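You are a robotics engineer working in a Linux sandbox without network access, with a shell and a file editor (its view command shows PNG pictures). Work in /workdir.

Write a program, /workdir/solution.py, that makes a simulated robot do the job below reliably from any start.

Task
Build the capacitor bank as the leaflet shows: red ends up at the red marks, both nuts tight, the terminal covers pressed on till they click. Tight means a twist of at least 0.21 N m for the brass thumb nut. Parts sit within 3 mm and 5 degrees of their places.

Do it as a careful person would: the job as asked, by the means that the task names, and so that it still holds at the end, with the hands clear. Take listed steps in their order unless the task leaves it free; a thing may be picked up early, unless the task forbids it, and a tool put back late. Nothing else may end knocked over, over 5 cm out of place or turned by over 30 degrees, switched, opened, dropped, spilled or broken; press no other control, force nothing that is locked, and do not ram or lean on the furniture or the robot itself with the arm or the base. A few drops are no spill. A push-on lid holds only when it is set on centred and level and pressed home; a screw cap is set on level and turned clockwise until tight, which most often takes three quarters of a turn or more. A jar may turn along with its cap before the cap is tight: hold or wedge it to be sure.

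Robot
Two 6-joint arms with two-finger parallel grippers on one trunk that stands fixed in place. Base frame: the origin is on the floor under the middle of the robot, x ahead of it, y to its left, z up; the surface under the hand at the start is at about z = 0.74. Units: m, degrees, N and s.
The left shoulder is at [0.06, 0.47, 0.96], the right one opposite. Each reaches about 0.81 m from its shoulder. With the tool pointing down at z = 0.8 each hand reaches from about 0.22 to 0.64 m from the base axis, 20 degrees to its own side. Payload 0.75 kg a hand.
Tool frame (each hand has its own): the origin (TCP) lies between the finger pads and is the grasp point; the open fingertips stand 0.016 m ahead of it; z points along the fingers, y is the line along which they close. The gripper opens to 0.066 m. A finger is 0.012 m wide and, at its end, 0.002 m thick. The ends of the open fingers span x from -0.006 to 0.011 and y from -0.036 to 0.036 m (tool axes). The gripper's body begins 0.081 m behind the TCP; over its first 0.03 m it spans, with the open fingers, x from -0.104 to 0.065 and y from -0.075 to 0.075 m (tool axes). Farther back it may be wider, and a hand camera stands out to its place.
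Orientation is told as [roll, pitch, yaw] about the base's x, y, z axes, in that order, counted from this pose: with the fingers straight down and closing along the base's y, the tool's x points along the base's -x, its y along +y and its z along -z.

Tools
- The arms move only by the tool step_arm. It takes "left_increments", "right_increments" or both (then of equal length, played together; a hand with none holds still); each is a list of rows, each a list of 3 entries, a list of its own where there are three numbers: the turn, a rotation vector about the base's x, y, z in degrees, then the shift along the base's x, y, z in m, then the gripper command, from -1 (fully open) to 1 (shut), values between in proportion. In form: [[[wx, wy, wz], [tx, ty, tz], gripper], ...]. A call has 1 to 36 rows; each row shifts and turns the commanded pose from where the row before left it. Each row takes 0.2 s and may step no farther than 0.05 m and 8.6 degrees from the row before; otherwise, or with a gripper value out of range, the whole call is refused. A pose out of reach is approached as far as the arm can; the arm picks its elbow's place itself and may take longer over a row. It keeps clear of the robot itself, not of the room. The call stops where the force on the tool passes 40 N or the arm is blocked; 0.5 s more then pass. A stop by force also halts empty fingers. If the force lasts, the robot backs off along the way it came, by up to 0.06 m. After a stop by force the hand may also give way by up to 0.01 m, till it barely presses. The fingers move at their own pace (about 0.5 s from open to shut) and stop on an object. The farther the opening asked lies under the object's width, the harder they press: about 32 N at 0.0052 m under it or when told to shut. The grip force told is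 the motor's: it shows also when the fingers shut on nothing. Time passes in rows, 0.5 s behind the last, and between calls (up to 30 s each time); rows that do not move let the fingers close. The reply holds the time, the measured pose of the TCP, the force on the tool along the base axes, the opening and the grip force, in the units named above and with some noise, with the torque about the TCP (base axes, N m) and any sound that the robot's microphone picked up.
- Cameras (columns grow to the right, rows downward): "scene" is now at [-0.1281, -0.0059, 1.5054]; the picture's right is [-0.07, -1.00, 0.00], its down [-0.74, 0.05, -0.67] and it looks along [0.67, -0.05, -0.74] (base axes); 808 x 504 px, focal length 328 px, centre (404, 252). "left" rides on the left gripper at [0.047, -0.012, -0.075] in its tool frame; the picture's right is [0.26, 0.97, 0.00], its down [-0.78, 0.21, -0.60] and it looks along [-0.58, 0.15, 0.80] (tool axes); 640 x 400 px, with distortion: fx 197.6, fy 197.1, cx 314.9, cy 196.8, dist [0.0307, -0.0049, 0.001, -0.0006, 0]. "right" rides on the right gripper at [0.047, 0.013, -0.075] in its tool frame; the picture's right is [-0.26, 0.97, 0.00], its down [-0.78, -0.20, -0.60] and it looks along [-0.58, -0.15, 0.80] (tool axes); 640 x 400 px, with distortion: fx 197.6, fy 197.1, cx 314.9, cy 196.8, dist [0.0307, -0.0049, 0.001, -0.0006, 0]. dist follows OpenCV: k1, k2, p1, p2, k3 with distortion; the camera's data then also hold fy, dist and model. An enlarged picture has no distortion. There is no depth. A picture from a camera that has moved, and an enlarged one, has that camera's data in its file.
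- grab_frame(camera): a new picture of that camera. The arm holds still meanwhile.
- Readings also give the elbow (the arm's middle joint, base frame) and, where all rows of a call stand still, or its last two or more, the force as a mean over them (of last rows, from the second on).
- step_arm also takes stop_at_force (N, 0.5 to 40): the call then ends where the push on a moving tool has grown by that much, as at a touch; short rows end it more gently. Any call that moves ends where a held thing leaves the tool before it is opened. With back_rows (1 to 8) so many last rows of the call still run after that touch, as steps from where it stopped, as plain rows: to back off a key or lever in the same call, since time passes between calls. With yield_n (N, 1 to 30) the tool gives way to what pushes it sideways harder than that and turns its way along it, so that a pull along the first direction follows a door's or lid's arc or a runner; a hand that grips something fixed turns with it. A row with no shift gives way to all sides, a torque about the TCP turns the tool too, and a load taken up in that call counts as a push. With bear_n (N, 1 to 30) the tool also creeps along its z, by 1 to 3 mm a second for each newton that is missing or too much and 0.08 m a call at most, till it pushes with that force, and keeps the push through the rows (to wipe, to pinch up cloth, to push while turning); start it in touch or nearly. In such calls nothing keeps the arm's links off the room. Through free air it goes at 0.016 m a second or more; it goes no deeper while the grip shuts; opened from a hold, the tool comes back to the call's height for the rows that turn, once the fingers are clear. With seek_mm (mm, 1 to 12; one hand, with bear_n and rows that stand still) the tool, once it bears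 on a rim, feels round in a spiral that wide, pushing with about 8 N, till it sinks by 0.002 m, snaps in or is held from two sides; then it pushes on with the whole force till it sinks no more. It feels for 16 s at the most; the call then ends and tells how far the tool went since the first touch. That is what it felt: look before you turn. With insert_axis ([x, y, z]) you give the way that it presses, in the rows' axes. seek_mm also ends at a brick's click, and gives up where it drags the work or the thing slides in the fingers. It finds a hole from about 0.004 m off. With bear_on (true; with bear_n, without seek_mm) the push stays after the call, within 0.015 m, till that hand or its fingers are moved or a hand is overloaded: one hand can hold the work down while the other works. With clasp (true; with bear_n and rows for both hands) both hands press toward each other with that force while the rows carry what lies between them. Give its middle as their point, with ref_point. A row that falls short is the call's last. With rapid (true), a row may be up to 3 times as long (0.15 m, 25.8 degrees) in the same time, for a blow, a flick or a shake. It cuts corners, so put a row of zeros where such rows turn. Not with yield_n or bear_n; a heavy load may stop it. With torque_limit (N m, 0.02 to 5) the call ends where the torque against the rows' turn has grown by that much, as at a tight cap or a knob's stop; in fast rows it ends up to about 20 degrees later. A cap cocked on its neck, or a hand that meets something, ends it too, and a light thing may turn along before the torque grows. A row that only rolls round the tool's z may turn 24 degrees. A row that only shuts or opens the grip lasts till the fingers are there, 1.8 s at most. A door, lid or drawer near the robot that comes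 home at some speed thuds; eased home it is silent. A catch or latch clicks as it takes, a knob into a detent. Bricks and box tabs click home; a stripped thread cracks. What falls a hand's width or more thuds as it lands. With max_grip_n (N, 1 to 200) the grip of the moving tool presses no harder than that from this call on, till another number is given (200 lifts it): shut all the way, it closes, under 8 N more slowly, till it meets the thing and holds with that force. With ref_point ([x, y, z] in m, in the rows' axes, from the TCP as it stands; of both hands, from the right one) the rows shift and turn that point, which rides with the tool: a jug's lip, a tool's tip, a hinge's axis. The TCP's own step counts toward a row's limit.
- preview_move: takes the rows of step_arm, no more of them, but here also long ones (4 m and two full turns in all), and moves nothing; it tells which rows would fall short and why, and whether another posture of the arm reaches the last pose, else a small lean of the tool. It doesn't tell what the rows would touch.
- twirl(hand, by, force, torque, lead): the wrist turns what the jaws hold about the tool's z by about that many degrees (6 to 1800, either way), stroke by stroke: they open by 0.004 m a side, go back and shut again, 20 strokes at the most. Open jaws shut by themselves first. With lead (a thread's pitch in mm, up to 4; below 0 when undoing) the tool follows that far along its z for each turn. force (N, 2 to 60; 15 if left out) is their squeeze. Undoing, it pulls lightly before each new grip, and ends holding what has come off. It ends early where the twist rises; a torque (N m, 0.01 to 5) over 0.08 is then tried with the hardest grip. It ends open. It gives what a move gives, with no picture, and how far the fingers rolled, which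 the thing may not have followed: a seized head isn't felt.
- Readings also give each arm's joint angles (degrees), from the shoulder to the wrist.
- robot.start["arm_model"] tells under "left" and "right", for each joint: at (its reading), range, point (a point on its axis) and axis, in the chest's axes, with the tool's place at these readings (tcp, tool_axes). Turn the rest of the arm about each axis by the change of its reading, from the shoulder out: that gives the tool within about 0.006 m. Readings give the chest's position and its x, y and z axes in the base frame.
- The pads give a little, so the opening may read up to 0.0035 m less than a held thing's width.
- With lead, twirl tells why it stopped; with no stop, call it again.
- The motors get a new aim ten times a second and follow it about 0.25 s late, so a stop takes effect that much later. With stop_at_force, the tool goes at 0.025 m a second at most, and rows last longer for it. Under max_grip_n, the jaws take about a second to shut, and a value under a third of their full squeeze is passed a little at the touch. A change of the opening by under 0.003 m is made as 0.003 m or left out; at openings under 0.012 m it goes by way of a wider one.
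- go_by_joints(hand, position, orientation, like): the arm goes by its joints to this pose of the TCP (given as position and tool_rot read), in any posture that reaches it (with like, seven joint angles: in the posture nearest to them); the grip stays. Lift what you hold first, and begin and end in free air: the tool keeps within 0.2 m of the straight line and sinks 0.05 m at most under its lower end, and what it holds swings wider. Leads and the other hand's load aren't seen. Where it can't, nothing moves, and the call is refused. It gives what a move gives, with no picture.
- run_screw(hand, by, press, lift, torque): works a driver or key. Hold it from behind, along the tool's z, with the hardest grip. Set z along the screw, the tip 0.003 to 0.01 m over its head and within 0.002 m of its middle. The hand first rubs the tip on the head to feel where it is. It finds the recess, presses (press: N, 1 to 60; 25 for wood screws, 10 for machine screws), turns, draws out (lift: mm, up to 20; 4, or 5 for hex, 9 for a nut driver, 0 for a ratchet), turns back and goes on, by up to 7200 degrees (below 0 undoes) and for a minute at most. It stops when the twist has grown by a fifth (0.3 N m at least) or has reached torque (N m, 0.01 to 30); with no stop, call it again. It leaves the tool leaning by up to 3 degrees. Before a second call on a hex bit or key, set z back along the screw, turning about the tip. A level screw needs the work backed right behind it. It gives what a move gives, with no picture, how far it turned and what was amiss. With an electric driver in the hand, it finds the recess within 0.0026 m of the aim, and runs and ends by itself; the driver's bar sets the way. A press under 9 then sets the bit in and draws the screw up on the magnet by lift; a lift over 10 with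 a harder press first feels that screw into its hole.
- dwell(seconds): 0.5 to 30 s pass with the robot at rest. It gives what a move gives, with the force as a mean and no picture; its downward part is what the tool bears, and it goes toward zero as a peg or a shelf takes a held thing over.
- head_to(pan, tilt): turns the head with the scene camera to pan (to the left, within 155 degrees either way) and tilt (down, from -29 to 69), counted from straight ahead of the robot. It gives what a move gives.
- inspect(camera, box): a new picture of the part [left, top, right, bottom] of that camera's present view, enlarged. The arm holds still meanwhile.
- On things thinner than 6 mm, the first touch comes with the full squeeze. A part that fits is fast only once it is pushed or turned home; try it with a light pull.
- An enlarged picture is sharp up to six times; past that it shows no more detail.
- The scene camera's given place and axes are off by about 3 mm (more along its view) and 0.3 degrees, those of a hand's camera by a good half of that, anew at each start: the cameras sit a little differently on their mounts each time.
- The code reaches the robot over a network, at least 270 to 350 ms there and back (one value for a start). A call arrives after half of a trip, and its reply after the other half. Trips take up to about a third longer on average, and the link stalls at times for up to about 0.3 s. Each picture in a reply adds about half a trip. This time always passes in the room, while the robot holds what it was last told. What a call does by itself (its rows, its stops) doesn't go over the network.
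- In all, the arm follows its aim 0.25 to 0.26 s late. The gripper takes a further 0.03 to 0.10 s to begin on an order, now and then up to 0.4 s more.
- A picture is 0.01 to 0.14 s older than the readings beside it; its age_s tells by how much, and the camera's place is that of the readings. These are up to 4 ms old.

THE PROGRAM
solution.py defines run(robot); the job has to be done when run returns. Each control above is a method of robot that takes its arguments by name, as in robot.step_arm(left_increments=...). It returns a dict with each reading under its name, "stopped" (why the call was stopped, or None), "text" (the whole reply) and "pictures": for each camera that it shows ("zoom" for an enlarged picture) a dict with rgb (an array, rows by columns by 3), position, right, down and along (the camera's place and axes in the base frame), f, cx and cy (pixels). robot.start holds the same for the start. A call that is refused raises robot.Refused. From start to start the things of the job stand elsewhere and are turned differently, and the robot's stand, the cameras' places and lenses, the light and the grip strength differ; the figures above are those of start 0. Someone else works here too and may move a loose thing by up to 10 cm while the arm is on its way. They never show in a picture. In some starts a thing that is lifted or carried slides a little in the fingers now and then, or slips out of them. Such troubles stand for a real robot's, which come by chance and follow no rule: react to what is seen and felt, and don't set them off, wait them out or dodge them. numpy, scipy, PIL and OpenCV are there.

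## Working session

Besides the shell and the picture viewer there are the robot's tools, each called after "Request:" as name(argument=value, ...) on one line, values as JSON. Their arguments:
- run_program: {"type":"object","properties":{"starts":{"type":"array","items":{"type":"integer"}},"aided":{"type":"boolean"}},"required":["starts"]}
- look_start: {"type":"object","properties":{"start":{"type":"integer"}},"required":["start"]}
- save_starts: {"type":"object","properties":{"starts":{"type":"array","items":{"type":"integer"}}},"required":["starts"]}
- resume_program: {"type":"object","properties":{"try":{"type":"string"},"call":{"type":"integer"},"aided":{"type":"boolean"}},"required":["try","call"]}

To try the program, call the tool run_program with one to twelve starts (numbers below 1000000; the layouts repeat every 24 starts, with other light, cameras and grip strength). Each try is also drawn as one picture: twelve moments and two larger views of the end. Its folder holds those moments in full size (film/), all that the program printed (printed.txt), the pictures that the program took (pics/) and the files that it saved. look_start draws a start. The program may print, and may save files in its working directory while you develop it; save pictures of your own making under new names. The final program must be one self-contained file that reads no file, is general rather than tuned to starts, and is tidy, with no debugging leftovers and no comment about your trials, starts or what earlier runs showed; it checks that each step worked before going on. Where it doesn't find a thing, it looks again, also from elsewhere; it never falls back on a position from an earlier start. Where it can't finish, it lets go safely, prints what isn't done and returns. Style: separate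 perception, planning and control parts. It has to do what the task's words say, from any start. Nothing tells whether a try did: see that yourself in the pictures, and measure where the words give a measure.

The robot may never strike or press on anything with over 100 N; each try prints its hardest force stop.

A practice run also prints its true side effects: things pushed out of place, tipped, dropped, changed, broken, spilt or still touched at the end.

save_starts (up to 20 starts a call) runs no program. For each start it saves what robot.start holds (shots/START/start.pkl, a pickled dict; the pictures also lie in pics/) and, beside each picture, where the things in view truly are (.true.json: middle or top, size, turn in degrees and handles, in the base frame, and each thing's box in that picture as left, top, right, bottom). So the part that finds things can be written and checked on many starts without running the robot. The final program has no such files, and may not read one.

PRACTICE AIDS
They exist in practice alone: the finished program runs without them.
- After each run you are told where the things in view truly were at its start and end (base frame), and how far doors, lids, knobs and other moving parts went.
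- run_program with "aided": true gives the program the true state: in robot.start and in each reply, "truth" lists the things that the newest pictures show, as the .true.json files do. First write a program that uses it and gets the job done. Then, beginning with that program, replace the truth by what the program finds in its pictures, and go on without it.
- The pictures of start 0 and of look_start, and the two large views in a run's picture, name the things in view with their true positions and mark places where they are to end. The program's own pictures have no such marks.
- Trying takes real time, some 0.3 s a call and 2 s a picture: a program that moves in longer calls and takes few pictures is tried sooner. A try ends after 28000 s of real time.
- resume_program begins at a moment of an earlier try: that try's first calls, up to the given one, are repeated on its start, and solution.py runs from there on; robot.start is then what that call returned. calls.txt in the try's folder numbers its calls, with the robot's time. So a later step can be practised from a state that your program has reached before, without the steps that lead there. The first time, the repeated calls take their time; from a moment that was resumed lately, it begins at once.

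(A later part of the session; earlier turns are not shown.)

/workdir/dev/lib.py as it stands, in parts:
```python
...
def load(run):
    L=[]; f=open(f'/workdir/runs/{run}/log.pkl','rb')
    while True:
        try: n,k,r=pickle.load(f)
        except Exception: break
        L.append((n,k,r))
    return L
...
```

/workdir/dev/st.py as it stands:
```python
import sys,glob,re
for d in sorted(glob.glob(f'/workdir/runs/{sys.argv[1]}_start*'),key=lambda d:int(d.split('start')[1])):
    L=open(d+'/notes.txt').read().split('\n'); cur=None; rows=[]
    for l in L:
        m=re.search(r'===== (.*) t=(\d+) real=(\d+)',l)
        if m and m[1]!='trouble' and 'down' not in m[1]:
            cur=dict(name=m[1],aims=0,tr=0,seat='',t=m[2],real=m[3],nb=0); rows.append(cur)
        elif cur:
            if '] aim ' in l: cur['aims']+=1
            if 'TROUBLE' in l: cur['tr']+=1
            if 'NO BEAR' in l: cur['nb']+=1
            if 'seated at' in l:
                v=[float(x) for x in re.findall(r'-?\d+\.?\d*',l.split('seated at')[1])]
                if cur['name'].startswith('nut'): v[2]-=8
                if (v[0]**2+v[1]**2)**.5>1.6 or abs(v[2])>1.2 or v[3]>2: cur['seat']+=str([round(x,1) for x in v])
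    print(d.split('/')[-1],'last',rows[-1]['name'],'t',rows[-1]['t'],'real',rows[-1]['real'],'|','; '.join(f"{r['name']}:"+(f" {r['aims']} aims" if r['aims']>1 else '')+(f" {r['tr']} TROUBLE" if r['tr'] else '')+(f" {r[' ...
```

```bash
cd /workdir/dev; python3 st.py 042; grep -n "BENCH" src/*.py; grep -n "TROUBLE\|=====\|take " ../runs/042_start41/notes.txt | tail -30
```

```text
042_start41 last END t 1333 real 1657 | bottom link 1: 2 aims 1 nb; cell 1: 1 nb; cell 6: 1 nb; red terminal: 1 nb; white terminal: 6 TROUBLE 1 nb
042_start42 last END t 1940 real 4293 | bottom link 1: 3 aims; white terminal: 1 nb; clamp bar: 1 nb; nut 1: 1 nb; red cover: 1 nb; black cover: 1 nb
042_start43 last END t 1917 real 4085 | bottom link 1: 3 aims; bottom link 2: 2 aims; cell 3: 1 nb; cell 4: 1 nb; cell 6: 1 nb; white terminal: 1 nb; clamp bar: 1 nb; nut 1: 1 nb; black cover: 1 nb
042_start46 last END t 2092 real 5151 | bottom link 1: 1 nb; cell 6: 1 nb; clamp bar: 1 nb; nut 1: 1 nb; black cover: 1 nb
042_start49 last END t 2185 real 5037 | bottom link 2: 3 aims; bottom link 3: 2 aims; cell 1: 1 nb; cell 4: 2 aims; cell 6: 2 aims 1 nb; red terminal: 1 nb; white terminal: 1 nb; clamp bar: 1 nb; nut 1: 2 aims 1 nb; red cover:[-0.8, -2.1, 0.5, 0.2]; black cover: 1 nb
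042_start50 last END t 2139 real 4616 | bottom link 2: 3 aims; cell 1: 1 nb; cell 5: 2 aims; cell 6: 1 nb; spacer:[1.6, -0.3, -1.4, 0.2]; top link 1:[0.0, 0.7, -0.7, 2.1]; top link 2:[0.4, -0.2, 0.6, 2.2]; white terminal: 1 nb; clamp bar: 1 nb; nut 1: 1 nb; red cover: 3 aims; black cover: 1 nb
042_start51 last END t 2054 real 4414 | bottom link 2: 2 aims; cell 5: 2 aims 1 nb; cell 6: 1 nb; spacer:[1.4, -0.4, -1.6, 0.1]; red terminal: 1 nb; clamp bar: 1 nb; nut 1: 1 nb; nut 2: 2 aims; black cover:[-2.2, -0.5, 0.0, 0.2]
042_start53 last END t 1973 real 4385 | bottom link 1: 1 nb[0.6, 0.7, -1.3, 0.6]; bottom link 2: 1 nb; cell 1: 1 nb; cell 6: 1 nb; red terminal: 1 nb; white terminal: 1 nb; clamp bar: 1 nb; red cover: 2 aims; black cover: 1 nb[-1.9, -0.4, 0.4, 0.2]
src/25_finder.py:6:BENCH = np.array([[0.20, -0.66], [0.78, 0.40]])   # the corners of the stretch of table that is searched
src/25_finder.py:70:    spots = np.stack(np.meshgrid(*np.linspace(*BENCH, 60).T, [TABLE]), -1).reshape(-1, 3)
src/25_finder.py:152:    def find(self, kind, count, known, area=BENCH, fallen=False):
src/70_job.py:60:            view = self.rig.panorama(BENCH)
src/70_job.py:107:        view = self.rig.panorama(BENCH)
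src/70_job.py:123:        for arm, ys in zip((self.rig.right, self.rig.left), np.split(np.linspace(*BENCH[:, 1], 5)[:-1], 2)):
src/70_job.py:128:            for corner in itertools.product(np.linspace(*BENCH[:, 0], 3)[:-1], ys):
src/70_job.py:129:                area = corner + np.array([(0, 0), np.ptp(BENCH, axis=0) / (2, 4)])
src/70_job.py:133:    def find_missing(self, view, area=BENCH):
275:[272] take 0.0006066927484518918 left [0.55 0.23 0.79]
319:[321] ===== cell 4 t=596 real=720
320:[321] take 5.069515508265483 left [0.33 0.23 0.76]
367:[372] ===== cell 5 t=692 real=825
368:[372] take 0.0006127271445276129 left [0.4  0.15 0.79]
413:[422] ===== cell 6 t=789 real=939
414:[422] take 7.043227781671583 left [0.63 0.16 0.76]
459:[470] ===== spacer t=875 real=1038
460:[470] take 4.1975996676925575 right [ 0.57 -0.14  0.76]
513:[524] ===== top link 1 t=943 real=1169
514:[524] take 0.4676434774151538 right [ 0.34 -0.16  0.76]
545:[557] ===== top link 2 t=991 real=1239
546:[557] take 0.12747191602585836 right [ 0.33 -0.26  0.76]
578:[591] ===== red terminal t=1039 real=1314
579:[591] take 1.3421350474029237 right [ 0.59 -0.44  0.74]
612:[625] ===== white terminal t=1085 real=1383
613:[625] take 2.5464744103023333 right [ 0.72 -0.42  0.74]
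618:[628] TROUBLE the white terminal isn't where it was
619:[628] ===== trouble t=1096 real=1392
633:[645] TROUBLE no white terminal is in sight
634:[645] ===== trouble t=1114 real=1422
668:[675] TROUBLE no white terminal is in sight
669:[675] ===== trouble t=1200 real=1511
681:[690] TROUBLE no white terminal is in sight
682:[690] ===== trouble t=1211 real=1537
717:[721] TROUBLE no white terminal is in sight
718:[721] ===== trouble t=1297 real=1623
731:[738] TROUBLE no white terminal is in sight
732:[738] ===== trouble t=1311 real=1651
734:[744] ===== END t=1333 real=1657
```

View /workdir/runs/042_start41/film.png

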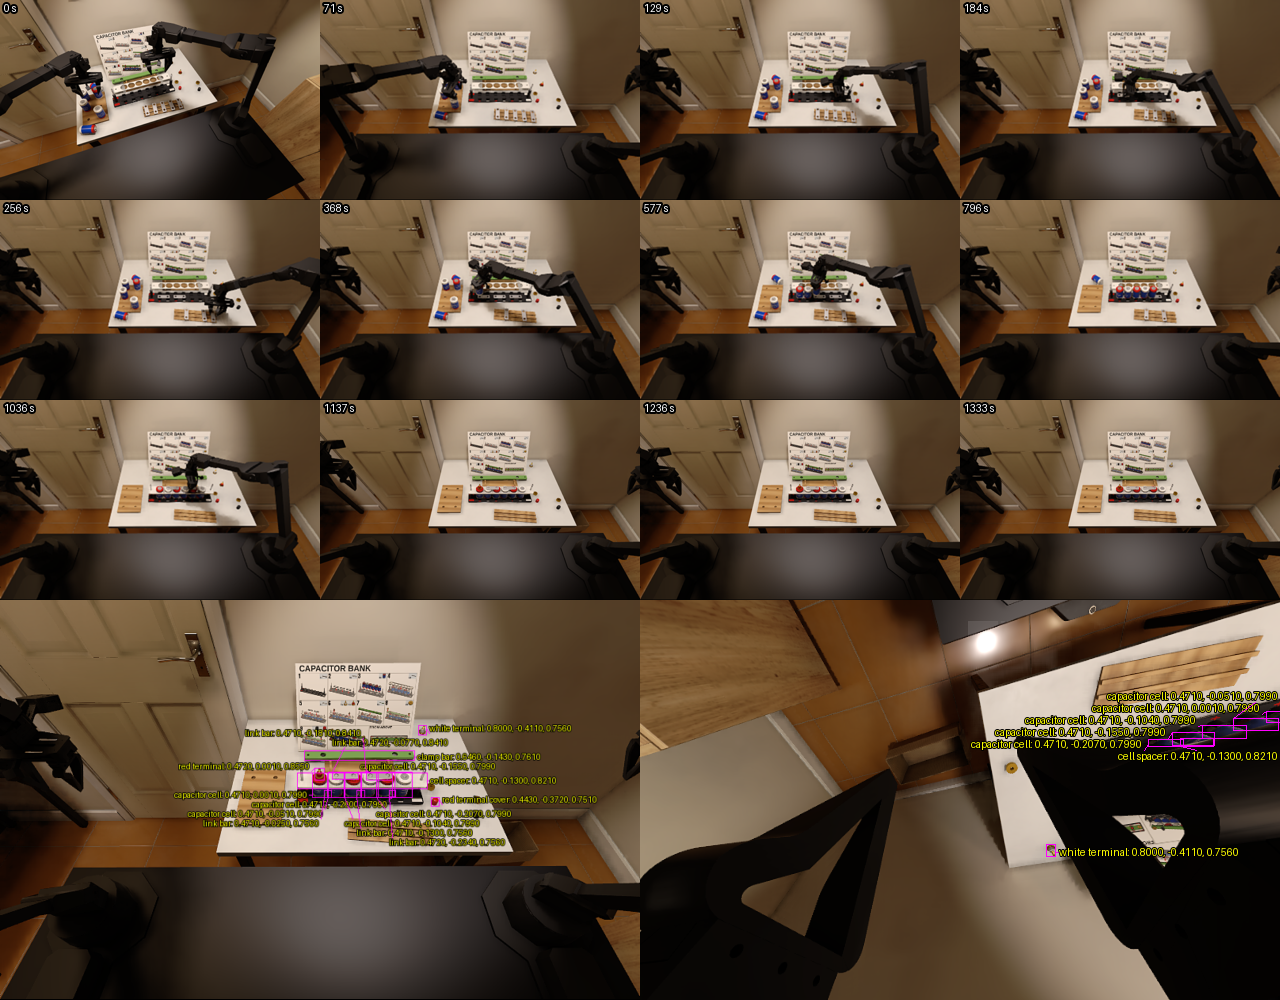

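```bash
cd /workdir/runs; for d in 042_*; do echo $d $(stat -c '%y' $d/pics/$(ls $d/pics | head -1) | cut -c12-19) $(stat -c '%y' $d/notes.txt | cut -c12-19); done; nproc; cd ../dev; cat src/25_finder.py; cat src/45_room.py
```

```text
042_start41 00:00:00 05:58:12
042_start42 00:00:00 06:42:37
042_start43 00:00:00 06:38:58
042_start46 00:00:00 06:56:55
042_start49 00:00:00 06:54:29
042_start50 00:00:00 06:47:29
042_start51 00:00:00 06:44:37
042_start53 00:00:00 06:43:32
2
# ======================================================================================
# Perception: finding the parts on the table
# ======================================================================================

TABLE = 0.74
BENCH = np.array([[0.20, -0.66], [0.78, 0.40]])   # the corners of the stretch of table that is searched
COUNTS = {"holder": 1, "bar": 1, "spacer": 1, "cell": 6, "link": 5, "red terminal": 1, "white terminal": 1, "nut": 2,
          "red cover": 1, "black cover": 1}
LONG = ("spacer", "bar")
PLATES = ("link",) + LONG
ON_SIDE = turn(Y * np.pi / 2)
UPSIDE_DOWN = turn(X * np.pi)


def rest_poses(kind, fallen=False):
    """The ways in which a part may lie over the base's origin: as it was laid out, or after a fall."""
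    def ways(height, R=np.eye(3), yaws=(0,)):
        return [pose((0, 0, TABLE + height * MM), turn(Z * yaw * DEG) @ R) for yaw in yaws]

    if kind == "holder":
        return ways(14, yaws=[a + b for a in (0, 180) for b in range(-6, 7, 3)])
    if kind in LONG and fallen:
        return [T for height in (20, -SHAPES[kind].bounds[0][2] / MM) for T in ways(height, yaws=range(-90, 90, 3))]
    if kind in LONG:
        return ways(20, yaws=range(-9, 10, 3))
    if kind == "cell":
        standing = [] if fallen else ways(52) + ways(52, UPSIDE_DOWN)
        return standing + ways(37 if fallen else 23, ON_SIDE, range(0, 360, 18))
    if kind == "link":
        return ways(2.5 if fallen else 16.5, yaws=range(0, 180, 12))
    if not fallen:
        return ways(0)
    if kind == "nut":
        return ways(13, UPSIDE_DOWN) + ways(13.5, ON_SIDE, range(0, 360, 30))
    if kind.endswith("cover"):
        return ways(20.8, UPSIDE_DOWN) + ways(10, ON_SIDE, range(0, 360, 30))
    return ways(13, turn(Y * 108 * DEG), range(0, 360, 24))


def settled(body):
    """The pose that a body takes when it is let go: laid on the nearest of its ways to rest."""
    rest = max(rest_poses(body.kind) + rest_poses(body.kind, True),
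               key=lambda T: T[:3, 2] @ body.axis - 5 * abs(T[2, 3] - body.p[2]))
    level = unit(body.axis * (1, 1, 0)) * size(rest[:2, 2]) + Z * rest[2, 2]
    return pose((*body.p[:2], rest[2, 3]), swing(body.axis, level) @ body.T[:3, :3])


def lying_slack(shift_mm, yaw_deg, height_mm=1.0, tilt_deg=0.3):
    """The slack of a thing that lies on something level."""
    return slack((shift_mm, shift_mm, height_mm), (tilt_deg, tilt_deg, yaw_deg))


def stitch(wide, tiles):
    """Joins enlarged pictures, given by their boxes, into one, with the brightness of the wide picture."""
    boxes = np.array(list(tiles))
    zoom = round(next(iter(tiles.values()))["f"] / wide["f"])
    left, top = boxes[:, :2].min(0)
    rgb = np.zeros((*(boxes[:, 2:].max(0) - (left, top))[::-1] * zoom, 3), np.float32)
    for (x0, y0, x1, y1), tile in tiles.items():
        model = wide["rgb"][y0:y1, x0:x1]
        small = cv2.resize(tile["rgb"], model.shape[1::-1], interpolation=cv2.INTER_AREA)
        fair = np.maximum(model, small).max(2) < 245
        gain = (model[fair].sum(0) + 1.0) / (small[fair].sum(0) + 1.0)
        rgb[(y0 - top) * zoom:(y1 - top) * zoom, (x0 - left) * zoom:(x1 - left) * zoom] = tile["rgb"] * gain
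    return dict(wide, rgb=rgb, f=wide["f"] * zoom, cx=(wide["cx"] - left) * zoom, cy=(wide["cy"] - top) * zoom)


def white_of(view):
    """The colour in which a camera sees the pale table."""
    spots = np.stack(np.meshgrid(*np.linspace(*BENCH, 60).T, [TABLE]), -1).reshape(-1, 3)
    pixels = view.project(spots)
    colours = view.sample(pixels[view.inside(pixels)][None])[0]
    colours = colours[(colours.max(1) < 0.98) & (colours.min(1) > 0.55 * colours.max(1))]
    white = np.median(colours[colours.sum(1) >= np.median(colours.sum(1))], 0) if len(colours) > 30 else np.ones(3)
    return white / white.max()


def overlap(a, b):
    """Whether two bodies take up the same room."""
    return size(a.p - b.p) < 18 * MM or any(one.shape.distance(carry(inverse(one.T), other.p + 3 * MM * Z)) < 0
                                            for one, other in ((a, b), (b, a)))


def least_mark(kind):
    """The share of its edges that must show for a part to count as found."""
    return 0.7 if kind == "link" else 0.55


def corners_over(area, height):
    """The corners of the space over an area of the table."""
    return np.array(list(itertools.product(*area.T, (TABLE, TABLE + height))))


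def level_grid(half, step):
    steps = np.arange(-half, half + step / 2, step)
    return np.stack(np.meshgrid(steps, steps, [0]), -1).reshape(-1, 3)


class Finder:
    """Searches a view for parts, by the distance of their edges from those in the picture."""

    PATCH, STEP, SHRINK = 0.15, 0.005, 2

    def __init__(self, view):
        self.view = view
        self.maps = edge_distances(view, ((0, 0), view.rgb.shape[1::-1]), np.arange(56), self.SHRINK)

    def misfit(self, points, keys, offsets, reach):
        """How far the edge points, at each offset, lie from like edges in the picture: 0 to 1 at reach."""
        view = self.view
        local = carry(inverse(view.camera), points).astype(np.float32) \
            + (offsets @ view.camera[:3, :3]).astype(np.float32)[:, None]
        columns, rows = (((local[..., k] / local[..., 2] * view.focal[k] + view.centre[k] + 0.5) / self.SHRINK)
                         .astype(np.int32).clip(0, self.maps.shape[2 - k] - 1) for k in (0, 1))
        return np.minimum(self.maps[keys, rows, columns] / (reach * view.focal[0] / local[0, 0, 2]), 1).mean(1)

    def guesses(self, kind, rests, area, screens):
        """Poses that a kind of part may have within an area, the likeliest first."""
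        dice, coarse, fine = np.random.default_rng(0), [], []
        offsets = level_grid(self.PATCH / 2, self.STEP)
        for x, y in itertools.product(*(np.arange(a, b, self.PATCH) + self.PATCH / 2 for a, b in area.T)):
            spots = offsets + (x, y, rests[0][2, 3] + 0.012)
            taken = self.view.hidden(spots, screens) | (spots[:, :2] > area[1]).any(1) \
                | ~self.view.inside(self.view.project(spots))
            for rest in rests:
                body = Body(SHAPES[kind], shifted(rest, (x, y, 0)))
                trace = Trace(self.view, [body])
                if len(trace.rows) < 12 or taken.all():
                    continue
                trace.keep(dice.choice(len(trace.rows), 64, p=trace.weight / trace.weight.sum()))
                cost = self.misfit(trace.points, trace.keys, offsets, 1.4 * self.STEP) + taken
                for _ in range(6):
                    best = np.argmin(cost)
                    coarse.append((cost[best], shifted(body.T, offsets[best]), trace.points - body.p, trace.keys))
                    cost[np.abs(offsets - offsets[best]).max(1) < 0.015] = 1
        offsets = level_grid(self.STEP, self.STEP / 4)
        for _, T, spokes, keys in sorted(coarse, key=lambda item: item[0])[:400]:
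            yaws = [turn(Z * k * min(0.002 / np.abs(spokes).max(), 0.06)) for k in range(-3, 4)]
            cost = np.array([self.misfit(T[:3, 3] + spokes @ R.T, keys, offsets, 0.5 * self.STEP) for R in yaws])
            yaw, best = np.unravel_index(np.argmin(cost), cost.shape)
            fine.append((cost.min(), shifted(turned(T, yaws[yaw], T[:3, 3]), offsets[best])))
        return [T for _, T in sorted(fine, key=lambda item: item[0])]

    def mark(self, body, others):
        """How well the picture bears a body out; a half-hidden one counts for less."""
        share, in_sight = Trace(self.view, [body], others).support()
        core = carry(body.T, (body.shape.probes[::3] + body.shape.probes.mean(0)) / 2)
        shown = min(in_sight / (Trace(self.view, [body]).weight.sum() + 1e-6),
                    1.2 - self.view.hidden(core, [other for other in others if other is not body]).mean())
        return share * np.interp(shown, (0, 0.4, 1), (0, 0.8, 1))

    def find(self, kind, count, known, area=BENCH, fallen=False):
        """Up to count parts of a kind, other than the known bodies."""
        long = kind in LONG + ("holder",)
        beyond_doubt = {"cell": 0.68, "link": 0.8}.get(kind, 0.88 if long else 0.75)
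        tried, pool, sure = [], [], []
        for T in self.guesses(kind, rest_poses(kind, fallen), area, [b for b in known if not len(b.shape.edges)]):
            body = Body(SHAPES[kind], T, kind)
            if sum(size(T[:3, 3] - p) < 0.015 for p in tried) > 2 or any(overlap(body, b) for b in known + sure):
                continue
            tried.append(body.p)
            locate(self.view, [body], body, lying_slack(3, 1.5 if long else 8), known + sure)
            if not any(overlap(body, b) for b in known):
                pool.append(body)
                if self.mark(body, known + sure) > beyond_doubt and not any(overlap(body, b) for b in sure):
                    sure.append(body)
            if len(sure) == count or len(tried) > 12 + 6 * count:
                break
        found = []
        while pool and len(found) < count:
            marks = [self.mark(body, known + found) for body in pool]
            note(kind, np.sort(marks)[::-1][:3], len(tried), pool[np.argmax(marks)].p)  #DEV
            if max(marks) < least_mark(kind):
                break
            found.append(pool[np.argmax(marks)])
            pool = [body for body in pool if not overlap(body, found[-1])]
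        return found
# ======================================================================================
# Planning: keeping clear of things
# ======================================================================================

def hand_bodies(T, opening):
    return [Body(HAND, T)] + [Body(FINGERS[side], T @ pose(Y * side * opening / 2)) for side in FINGERS]


def arm_bodies(calibration, q, opening):
    """The hand, its fingers, the forearm and the upper arm."""
    _, elbow, wrist, _ = calibration.chain.unfold(q + calibration.errors[:6])
    ends = carry(calibration.stand, [wrist, elbow, calibration.chain.shoulder])
    limbs = [Body(LIMB, pose(a, swing(Z, b - a))) for a, b in zip(ends, ends[1:])]
    return hand_bodies(calibration.pose(q), opening) + limbs


class Room:
    """The things that a moving arm has to keep clear of."""

    FAR = 0.05

    def __init__(self, bodies, walls):
        self.cloud = np.vstack([np.zeros((0, 3))] + [carry(body.T, body.shape.probes) for body in bodies])
        self.walls = walls

    def clearance(self, movers, floor=TABLE):
        least = self.FAR
        for mover in movers:
            low, high = mover.shape.bounds
            local = carry(inverse(mover.T), self.cloud)
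            local = local[((local > low - least) & (local < high + least)).all(1)]
            probes = carry(mover.T, mover.shape.probes)
            least = min(least, probes[:, 2].min() - floor, mover.shape.distance(local).min(initial=least),
                        *(wall.shape.distance(carry(inverse(wall.T), probes)).min() for wall in self.walls))
        return least


def plan_route(calibration, room, movers, start, goal):
    """Postures from start to goal that keep the bodies movers(q) clear. The lowest way that does, or None."""
    ends = [calibration.pose(q) for q in (start, goal)]
    tight = [room.clearance(movers(q), TABLE + 0.015) for q in (start, goal)]
    if tight[1] < 0:
        return None

    def raised(T, bend, lift):
        back = (calibration.chain.shoulder - T[:3, 3]) * (1, 1, 0)
        for pull in (0, 0.1, 0.2, 0.35, 0.6, 1.0):
            q = calibration.joints(shifted(T, lift * Z + unit(back) * min(lift * pull, max(size(back) - 0.25, 0))))
            if calibration.chain.ease(q) > -6 * DEG and q[4] < calibration.chain.HIGH[4] and q[2] > min(bend, 55 * DEG):
                return q

    def margin(way):
        least = 1.0
        for a, b in zip(way, way[1:]):
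            for share in np.linspace(0, 1, int(np.abs(b - a).max() / 0.05) + 2)[1:]:
                q = a + share * (b - a)
                gone = [size(twist_between(calibration.pose(q), T) * np.repeat([1, 0.1], 3)) for T in ends]
                needed = min(0.022, *(gap - 0.004 + 0.25 * distance for gap, distance in zip(tight, gone)))
                least = min(least, room.clearance(movers(q), TABLE + 0.015) - needed)
                if least < best[0]:
                    return least
        return least

    best = -0.012, None
    for lifts in sorted(itertools.product((0, 0.03, 0.06, 0.1, 0.15, 0.21), repeat=2), key=sum):
        way = [start] + [raised(T, q[2], lift) for T, q, lift in zip(ends, (start, goal), lifts) if lift] + [goal]
        spare = -1 if any(q is None for q in way) else margin(way)
        if spare > best[0]:
            best = spare, way[1:]
        if spare >= 0:
            break
    return best[1]
```

```bash
cd /workdir; python3 - <<'P'
import json,glob,collections
ext=collections.defaultdict(list)
for f in glob.glob('shots/*/pics/*scene*.true.json')+glob.glob('shots/*/*.true.json'):
    d=json.load(open(f))
    L=d if isinstance(d,list) else d.get('things',d)
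    for t in L:
        p=t.get('middle') or t.get('top')
        if p: ext[t['name']].append(p)
import numpy as np
for k,v in ext.items():
    v=np.array(v); print(k,len(v),v.min(0),v.max(0))
P
sed -n 612,632p runs/042_start41/notes.txt | cut -c1-200; ls runs/042_start41 | grep state | tail -8; grep -n "def panorama" -A22 dev/src/60_control.py
```

```text
[625] ===== white terminal t=1085 real=1383
[625] take 2.5464744103023333 right [ 0.72 -0.42  0.74]
[626] travel right 3 [-0.8  0.5  0.6 -0.1  0.1  0.1] q [  0.9   56.83  51.08  15.79  47.02 -34.08]
[627] bearings right 0.00 0 [0. 0. 0. 0. 0. 0.] sd [2.8 3.  2.7 0.7 0.6 0.5]
[627]   NO BEARINGS
[628] sight right white terminal 0.06 306 [ 1.3  2.4  0.  -0.   0.  -0. ] sd [0.1 0.1 0.1 0.2 0.2 4. ]
[628] TROUBLE the white terminal isn't where it was
[628] ===== trouble t=1096 real=1392
[633] travel right 1 [-1.1  0.3  0.1 -0.1 -0.1  0.2] q [-36.02 -26.   111.4   -0.9   95.8  -36.8 ]
[635] travel left 1 [ 0.7 -0.5  2.2  0.1 -0.3  0.2] q [ 11.77 -36.2  117.75  -3.    95.09   9.1 ]
[643]   tracked 4 [  0.9  238.34] [-0. -0.  0.  0.  0. -0.] [ 474.62 -128.05  754.02]
[643]   still bar 0.97 [ 0.65 -0.14  0.76]
[643]   still white terminal 0.0 [ 0.72 -0.42  0.74]
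[643]   still nut 0.97 [ 0.45 -0.51  0.74]
[643]   still nut 0.93 [ 0.51 -0.37  0.74]
[643]   still red cover 1.0 [ 0.45 -0.37  0.74]
[643]   still black cover 1.0 [ 0.39 -0.49  0.74]
[643] white terminal [0.26 0.25 0.23] 19 [ 0.65 -0.01  0.74]
[643] white terminal [0.26 0.25 0.23] 19 [ 0.25 -0.36  0.75]
[644] sight scene white terminal 0.28 172 [ 0.5 -0.4  0.6 -0.6 -2.3 -0. ] sd [1.  0.4 1.  1.  0.8 2.1]
[645] sight scene white terminal 0.28 172 [ 0.5 -0.2  0.8  0.8 -3.7  0.1] sd [2.7 1.1 3.  1.3 1.  7.1]
state_625.pkl
state_628.pkl
state_645.pkl
state_675.pkl
state_690.pkl
state_721.pkl
state_738.pkl
state_98.pkl
264:    def panorama(self, area):
265-        """The scene camera's view of an area of the table, enlarged four times."""
266-        self.view("scene")
267-        low, high, frame = self.extent("scene", corners_over(area, 0.08))
268-        span, tiles = frame // 4, {}
269-        for corner in itertools.product(*(range(int(a), int(b), c) for a, b, c in zip(low, high, span))):
270-            corner = np.minimum(corner, frame - span)
271-            tiles[(*corner, *(corner + span))] = self.picture("scene", [*corner, *(corner + span)])
272-        view = self.as_view("scene", stitch(self.wide["scene"], tiles))
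273-        view.plain = 0.0
274-        return view
```

```bash
cd /workdir; ls; f=$(find . -name '*.true.json' | head -1); echo $f; head -c 600 $f; echo; python3 - <<'P'
import json,glob,collections,os
import numpy as np
ext=collections.defaultdict(set)
for f in glob.glob('shots/**/*.true.json',recursive=True)+glob.glob('pics/**/*.true.json',recursive=True):
    d=json.load(open(f))
    L=d if isinstance(d,list) else next(v for v in d.values() if isinstance(v,list))
    for t in L:
        p=t.get('middle') or t.get('top')
        if p: ext[t.get('name') or t.get('what')].add(tuple(p))
for k,v in ext.items():
    v=np.array(list(v)); print(k,len(v),v.min(0),v.max(0))
P
cd dev; ls ../runs/042_start41 | grep -E "^o0(64|67)" ; cat sh.py | head -20
```

```text
dev
pics
runs
shots
solution.py
start0
./shots/3/pics/000_scene.true.json
{"time_s": 0.0, "things": [{"name": "capacitor cell", "centre": [0.282, 0.174, 0.763], "size": [0.046, 0.046, 0.089], "yaw": 133.0, "tilt": 90, "foot_top_z": [0.73, 0.795], "box": [230, 249, 274, 284]}, {"name": "capacitor cell", "centre": [0.468, 0.235, 0.792], "size": [0.046, 0.046, 0.089], "yaw": 75.0, "tilt": 180, "foot_top_z": [0.747, 0.836], "box": [190, 177, 226, 213]}, {"name": "capacitor cell", "centre": [0.361, 0.066, 0.763], "size": [0.046, 0.046, 0.089], "yaw": 7.0, "tilt": 90, "foot_top_z": [0.74, 0.786], "box": [282, 203, 312, 241]}, {"name": "capacitor cell", "centre": [0.393, 0
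o0643_survey.jpg
o0643_track.jpg
o0644_sight.jpg
o0645_sight.jpg
o0670_survey.jpg
o0671_survey.jpg
o0672_survey.jpg
o0674_sight.jpg
o0675_sight.jpg
import sys,cv2,glob,numpy as np
# sh.py out cols width files...
out,cols,w=sys.argv[1],int(sys.argv[2]),int(sys.argv[3]); ims=[]
for f in sys.argv[4:]:
    for g in sorted(glob.glob(f if f.startswith('/') else '/workdir/runs/'+f)):
        im=cv2.resize(cv2.imread(g),(w,w*5//8),interpolation=cv2.INTER_AREA); cv2.putText(im,g.split('/')[-2][4:]+' '+g.split('/')[-1][:-4],(4,14),0,0.45,(0,255,255),1,cv2.LINE_AA); ims.append(im)
while len(ims)%cols: ims.append(ims[0]*0)
cv2.imwrite(out,np.vstack([np.hstack(ims[i:i+cols]) for i in range(0,len(ims),cols)]))
```

```bash
cd /workdir; python3 - <<'P'
import json,glob,collections,os
import numpy as np
ext=collections.defaultdict(set)
for f in glob.glob('shots/**/*.true.json',recursive=True):
    for t in json.load(open(f))['things']: ext[t['name']].add(tuple(t['centre']))
for k,v in ext.items():
    v=np.array(list(v)); print(k,len(v),v.min(0),v.max(0))
P
grep -n "^class View" -A62 dev/src/20_vision.py; sed -n 225,275p dev/src/60_control.py; cat dev/hook.py | head -70
```

```text
capacitor cell 126 [0.256 0.002 0.763] [0.712 0.378 0.792]
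link bar 120 [ 0.286 -0.329  0.756] [0.377 0.093 0.756]
cell spacer 23 [ 0.505 -0.172  0.759] [ 0.57  -0.018  0.759]
clamp bar 23 [ 0.582 -0.169  0.761] [ 0.647 -0.019  0.761]
red terminal 24 [ 0.397 -0.521  0.756] [ 0.666 -0.267  0.756]
white terminal 24 [ 0.388 -0.564  0.756] [ 0.719 -0.31   0.756]
red terminal cover 24 [ 0.303 -0.461  0.751] [ 0.505 -0.221  0.751]
40:class View:
41-    """A picture. Its camera sits at mount in the frame T, which is the hand for a hand's camera."""
42-
43-    def __init__(self, picture, T, mount, white=(1, 1, 1)):
44-        self.rgb = picture["rgb"].astype(np.float32) / (255 * np.array(white, np.float32))
45-        self.focal = np.array([picture["f"], picture.get("fy", picture["f"])])
46-        self.centre = np.array([picture["cx"], picture["cy"]]) - 0.5
47-        self.bend = picture.get("dist")
48-        self.T, self.mount = T, mount
49-        self.screens = []   # bodies that only hide others
50-        self.plain = 0.6    # how much a sharp edge counts if its colours are off, as they are in the hand's shade
51-
52-    @property
53-    def camera(self):
54-        return self.T @ self.mount
55-
56-    @functools.cached_property
57-    def grain(self):
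58-        """The contrast that the picture's noise gives to a step of two pixels."""
59-        rows = sum(self.rgb[k:k - 3:6] for k in range(3)) / 3
60-        return np.median(np.linalg.norm(rows[:, 2::3] - rows[:, :-2:3], axis=2) / (rows[:, 1:-1:3].mean(2) + 0.15))
61-
62-    def project(self, points):
63-        """Pixels of points; those behind or far beside the camera come out far off the picture."""
64-        local = carry(inverse(self.camera), points)
65-        flat = local[..., :2] / np.maximum(local[..., 2:], 1e-4)
66-        if self.bend is not None:
67-            k1, k2, p1, p2, _ = self.bend
68-            a, b = flat[..., 0], flat[..., 1]
69-            square = np.minimum(a * a + b * b, 5.0)
70-            flat = flat * (1 + k1 * square + k2 * square ** 2)[..., None] + np.stack(
71-                [2 * p1 * a * b + p2 * (square + 2 * a * a), p1 * (square + 2 * b * b) + 2 * p2 * a * b], -1
72-            ) * (square < 5.0)[..., None]
73-        return np.where(local[..., 2:] > 1e-3, flat * self.focal + self.centre, -1e4)
74-
75-    def rays(self, pixels):
76-        flat = (np.array(pixels, float) - self.centre) / self.focal
77-        if self.bend is not None:
78-            flat = cv2.undistortPoints(flat.reshape(-1, 1, 2), np.eye(3), np.array(self.bend)).reshape(flat.shape)
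79-        return unit(np.concatenate([flat, np.ones_like(flat[..., :1])], -1) @ self.camera[:3, :3].T)
80-
81-    def inside(self, pixels, border=3):
82-        return ((pixels > border) & (pixels < np.array(self.rgb.shape[1::-1]) - 1 - border)).all(-1)
83-
84-    def sample(self, pixels):
85-        pixels = pixels.astype(np.float32)
86-        return cv2.remap(self.rgb, pixels[..., 0], pixels[..., 1], cv2.INTER_LINEAR, borderMode=cv2.BORDER_REPLICATE)
87-
88-    def hidden(self, points, bodies):
89-        covered = np.zeros(len(points), bool)
90-        for body in list(bodies) + self.screens:
91-            back = inverse(body.T)
92-            open_ones = np.flatnonzero(~covered)
93-            start = carry(back, points[open_ones])
94-            ray = carry(back, self.camera[:3, 3]) - start
95-            for solid in body.shape.solids:
96-                covered[open_ones[solid.blocks(start, ray)]] = True
97-        return covered
98-
99-
100-class Trace:
101-    """The edges of some bodies that should show in a view."""
102-
            view = View(picture, arm.T, arm.calibration.mount, white)
        for other in self.arms.values():
            own = arm_bodies(other.calibration, other.q, other.opening)
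            view.screens += own[1:3] if other is arm else own
        return view

    def picture(self, camera, box=None):
        if box is None:
            picture = self.wide[camera] = self.call("grab_frame", camera=camera)["pictures"][camera]
        else:
            picture = self.call("inspect", camera=camera, box=[int(edge) for edge in box])["pictures"]["zoom"]
        if camera in self.arms:
            self.arms[camera].stands_at(camera_pose(picture) @ inverse(self.arms[camera].calibration.given_mount))
        return picture

    def view(self, camera):
        picture = self.picture(camera)
        if camera not in self.white:
            self.white[camera] = white_of(self.as_view(camera, picture))
        return self.as_view(camera, picture)

    def extent(self, camera, points):
        """The corners of the box round some points in a camera's picture, and that picture's size."""
        frame = np.array(self.wide[camera]["rgb"].shape[1::-1])
        pixels = self.as_view(camera, self.wide[camera]).project(points)
        pixels = pixels[pixels[:, 0] > -1e4].clip(0, frame)
        return (pixels.min(0), pixels.max(0), frame) if len(pixels) else (0 * frame, frame, frame)

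    def zoom(self, camera, points):
        """An enlarged view that holds some points."""
        low, high, frame = self.extent(camera, np.array(points))
        span = (frame * np.clip(((high - low) / frame).max(), 1 / 6, 0.95)).astype(int)
        corner = ((low + high - span) / 2).clip(0, frame - span).astype(int)
        return self.as_view(camera, self.picture(camera, [*corner, *(corner + span)]))

    def close_up(self, camera, body):
        points = carry(body.T, body.shape.probes[::5])
        return self.zoom(camera, np.vstack([points + 0.015 * way for way in (X, -X, Y, -Y)]))

    def panorama(self, area):
        """The scene camera's view of an area of the table, enlarged four times."""
        self.view("scene")
        low, high, frame = self.extent("scene", corners_over(area, 0.08))
        span, tiles = frame // 4, {}
        for corner in itertools.product(*(range(int(a), int(b), c) for a, b, c in zip(low, high, span))):
            corner = np.minimum(corner, frame - span)
            tiles[(*corner, *(corner + span))] = self.picture("scene", [*corner, *(corner + span)])
        view = self.as_view("scene", stitch(self.wide["scene"], tiles))
        view.plain = 0.0
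        return view
# ---------------- development harness (never in the final program) ----------------
import pickle, time, traceback, sys, base64, zlib
np.set_printoptions(precision=2,suppress=True,linewidth=200)
class Logged:
    def __init__(s,robot):
        s.robot=robot; s.start=robot.start; s.Refused=robot.Refused; s.n=0; s.f=open('log.pkl','wb'); s.t0=time.time(); s.t=0
        pickle.dump(('start',{},robot.start),s.f)
    def __getattr__(s,name):
        if name.startswith('__'): raise AttributeError(name)
        def call(**k):
            s.n+=1
            w=time.time(); r=getattr(s.robot,name)(**k); s.t=r.get('t',s.t)
            rr=dict(r,real=time.time()-w)
            if rr.get('pictures'): rr['pictures']={c:{**p,'rgb':cv2.imencode('.jpg',p['rgb'],[1,97,cv2.IMWRITE_JPEG_SAMPLING_FACTOR,cv2.IMWRITE_JPEG_SAMPLING_FACTOR_444])[1]} for c,p in rr['pictures'].items()}
            pickle.dump((name,k,rr),s.f); s.f.flush()
            extra=[l for l in r.get('text','').split('\n') if not l.startswith(('left_','right_','chest','head pan','t:','taken','left joints','right joints','stops so far')) and l.strip()] if name not in('grab_frame','inspect') else []
            if extra or r.get('stopped'): note('  !',name,r.get('stopped'),extra)
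            return r
        return call
ROBOT=None; NOTES=open('notes.txt','w')
def note(*a):
    print(f'[{ROBOT.n if ROBOT else 0}]',*a,file=NOTES,flush=True)
def tw(t): return np.round(np.r_[t[:3]*1e3,t[3:]/DEG],1)
def overlay(tr,name,crop=False):
    v=tr.view; im=(255*np.clip(v.rgb,0,1)[:,:,::-1]**0.8).astype(np.uint8).copy()
    if len(tr.rows):
        off,sure=tr.match(2.5)
        for p,n,a,s in zip(tr.pixels,tr.normal,off,sure):
            c=(0,255,0) if s>0.2 and abs(a)<1.2 else (255,0,255); t=n[::-1]*(1,-1)*1.5
            cv2.line(im,tuple(np.round((p-t)*8).astype(int).tolist()),tuple(np.round((p+t)*8).astype(int).tolist()),c,1,cv2.LINE_AA,3)
    cv2.imwrite(f'o{ROBOT.n:04d}_{name}.jpg',im)

RESUME=None
def _ids(robot):
    d={('shape',k):v for k,v in SHAPES.items()}; d.update({('f',k):v for k,v in FINGERS.items()})
    d.update({('g',k):v for k,v in globals().items() if isinstance(v,(type,Shape)) and k[0].isupper()}); d['robot',0]=robot
    return d
def checkpoint(obj,label):
    back={id(v):k for k,v in _ids(ROBOT).items()}
    class P(pickle.Pickler):
        def persistent_id(s,o): return back.get(id(o))
    with open(f'state_{ROBOT.n}.pkl','wb') as f: P(f).dump((ROBOT.n,obj))
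    note('=====',label,f't={ROBOT.t:.0f} real={time.time()-ROBOT.t0:.0f}')
def case(name,view,*args):
    back={id(v):k for k,v in _ids(ROBOT).items()}
    class P(pickle.Pickler):
        def persistent_id(s,o): return back.get(id(o))
    rgb=view.rgb; view.rgb=cv2.imencode('.jpg',np.clip(rgb*200,0,255).round().astype(np.uint8),[1,98,cv2.IMWRITE_JPEG_SAMPLING_FACTOR,cv2.IMWRITE_JPEG_SAMPLING_FACTOR_444])[1]
    with open(f'c{ROBOT.n:04d}_{name}.pkl','wb') as f: P(f).dump((view,)+args)
    view.rgb=rgb
def restore(path):
    d=_ids(ROBOT)
    class U(pickle.Unpickler):
        def persistent_load(s,k): return d[tuple(k)]
    ROBOT.n,obj=U(open(path,'rb')).load()
    obj.rig.left.aside=1; obj.rig.right.aside=-1; obj.missed=getattr(obj,'missed',None); obj.first=obj.number
    for p in obj.places: p.twists=getattr(p,'twists',[]); p.leeway=0.0
    return obj

def renew(B):
    old=B.places; B.places=leaflet()
    for a,b in zip(old,B.places): b.part=a.part
def run(robot):
    global ROBOT; ROBOT=robot=Logged(robot)
    try: job(robot)
    except Exception: note(traceback.format_exc())
```

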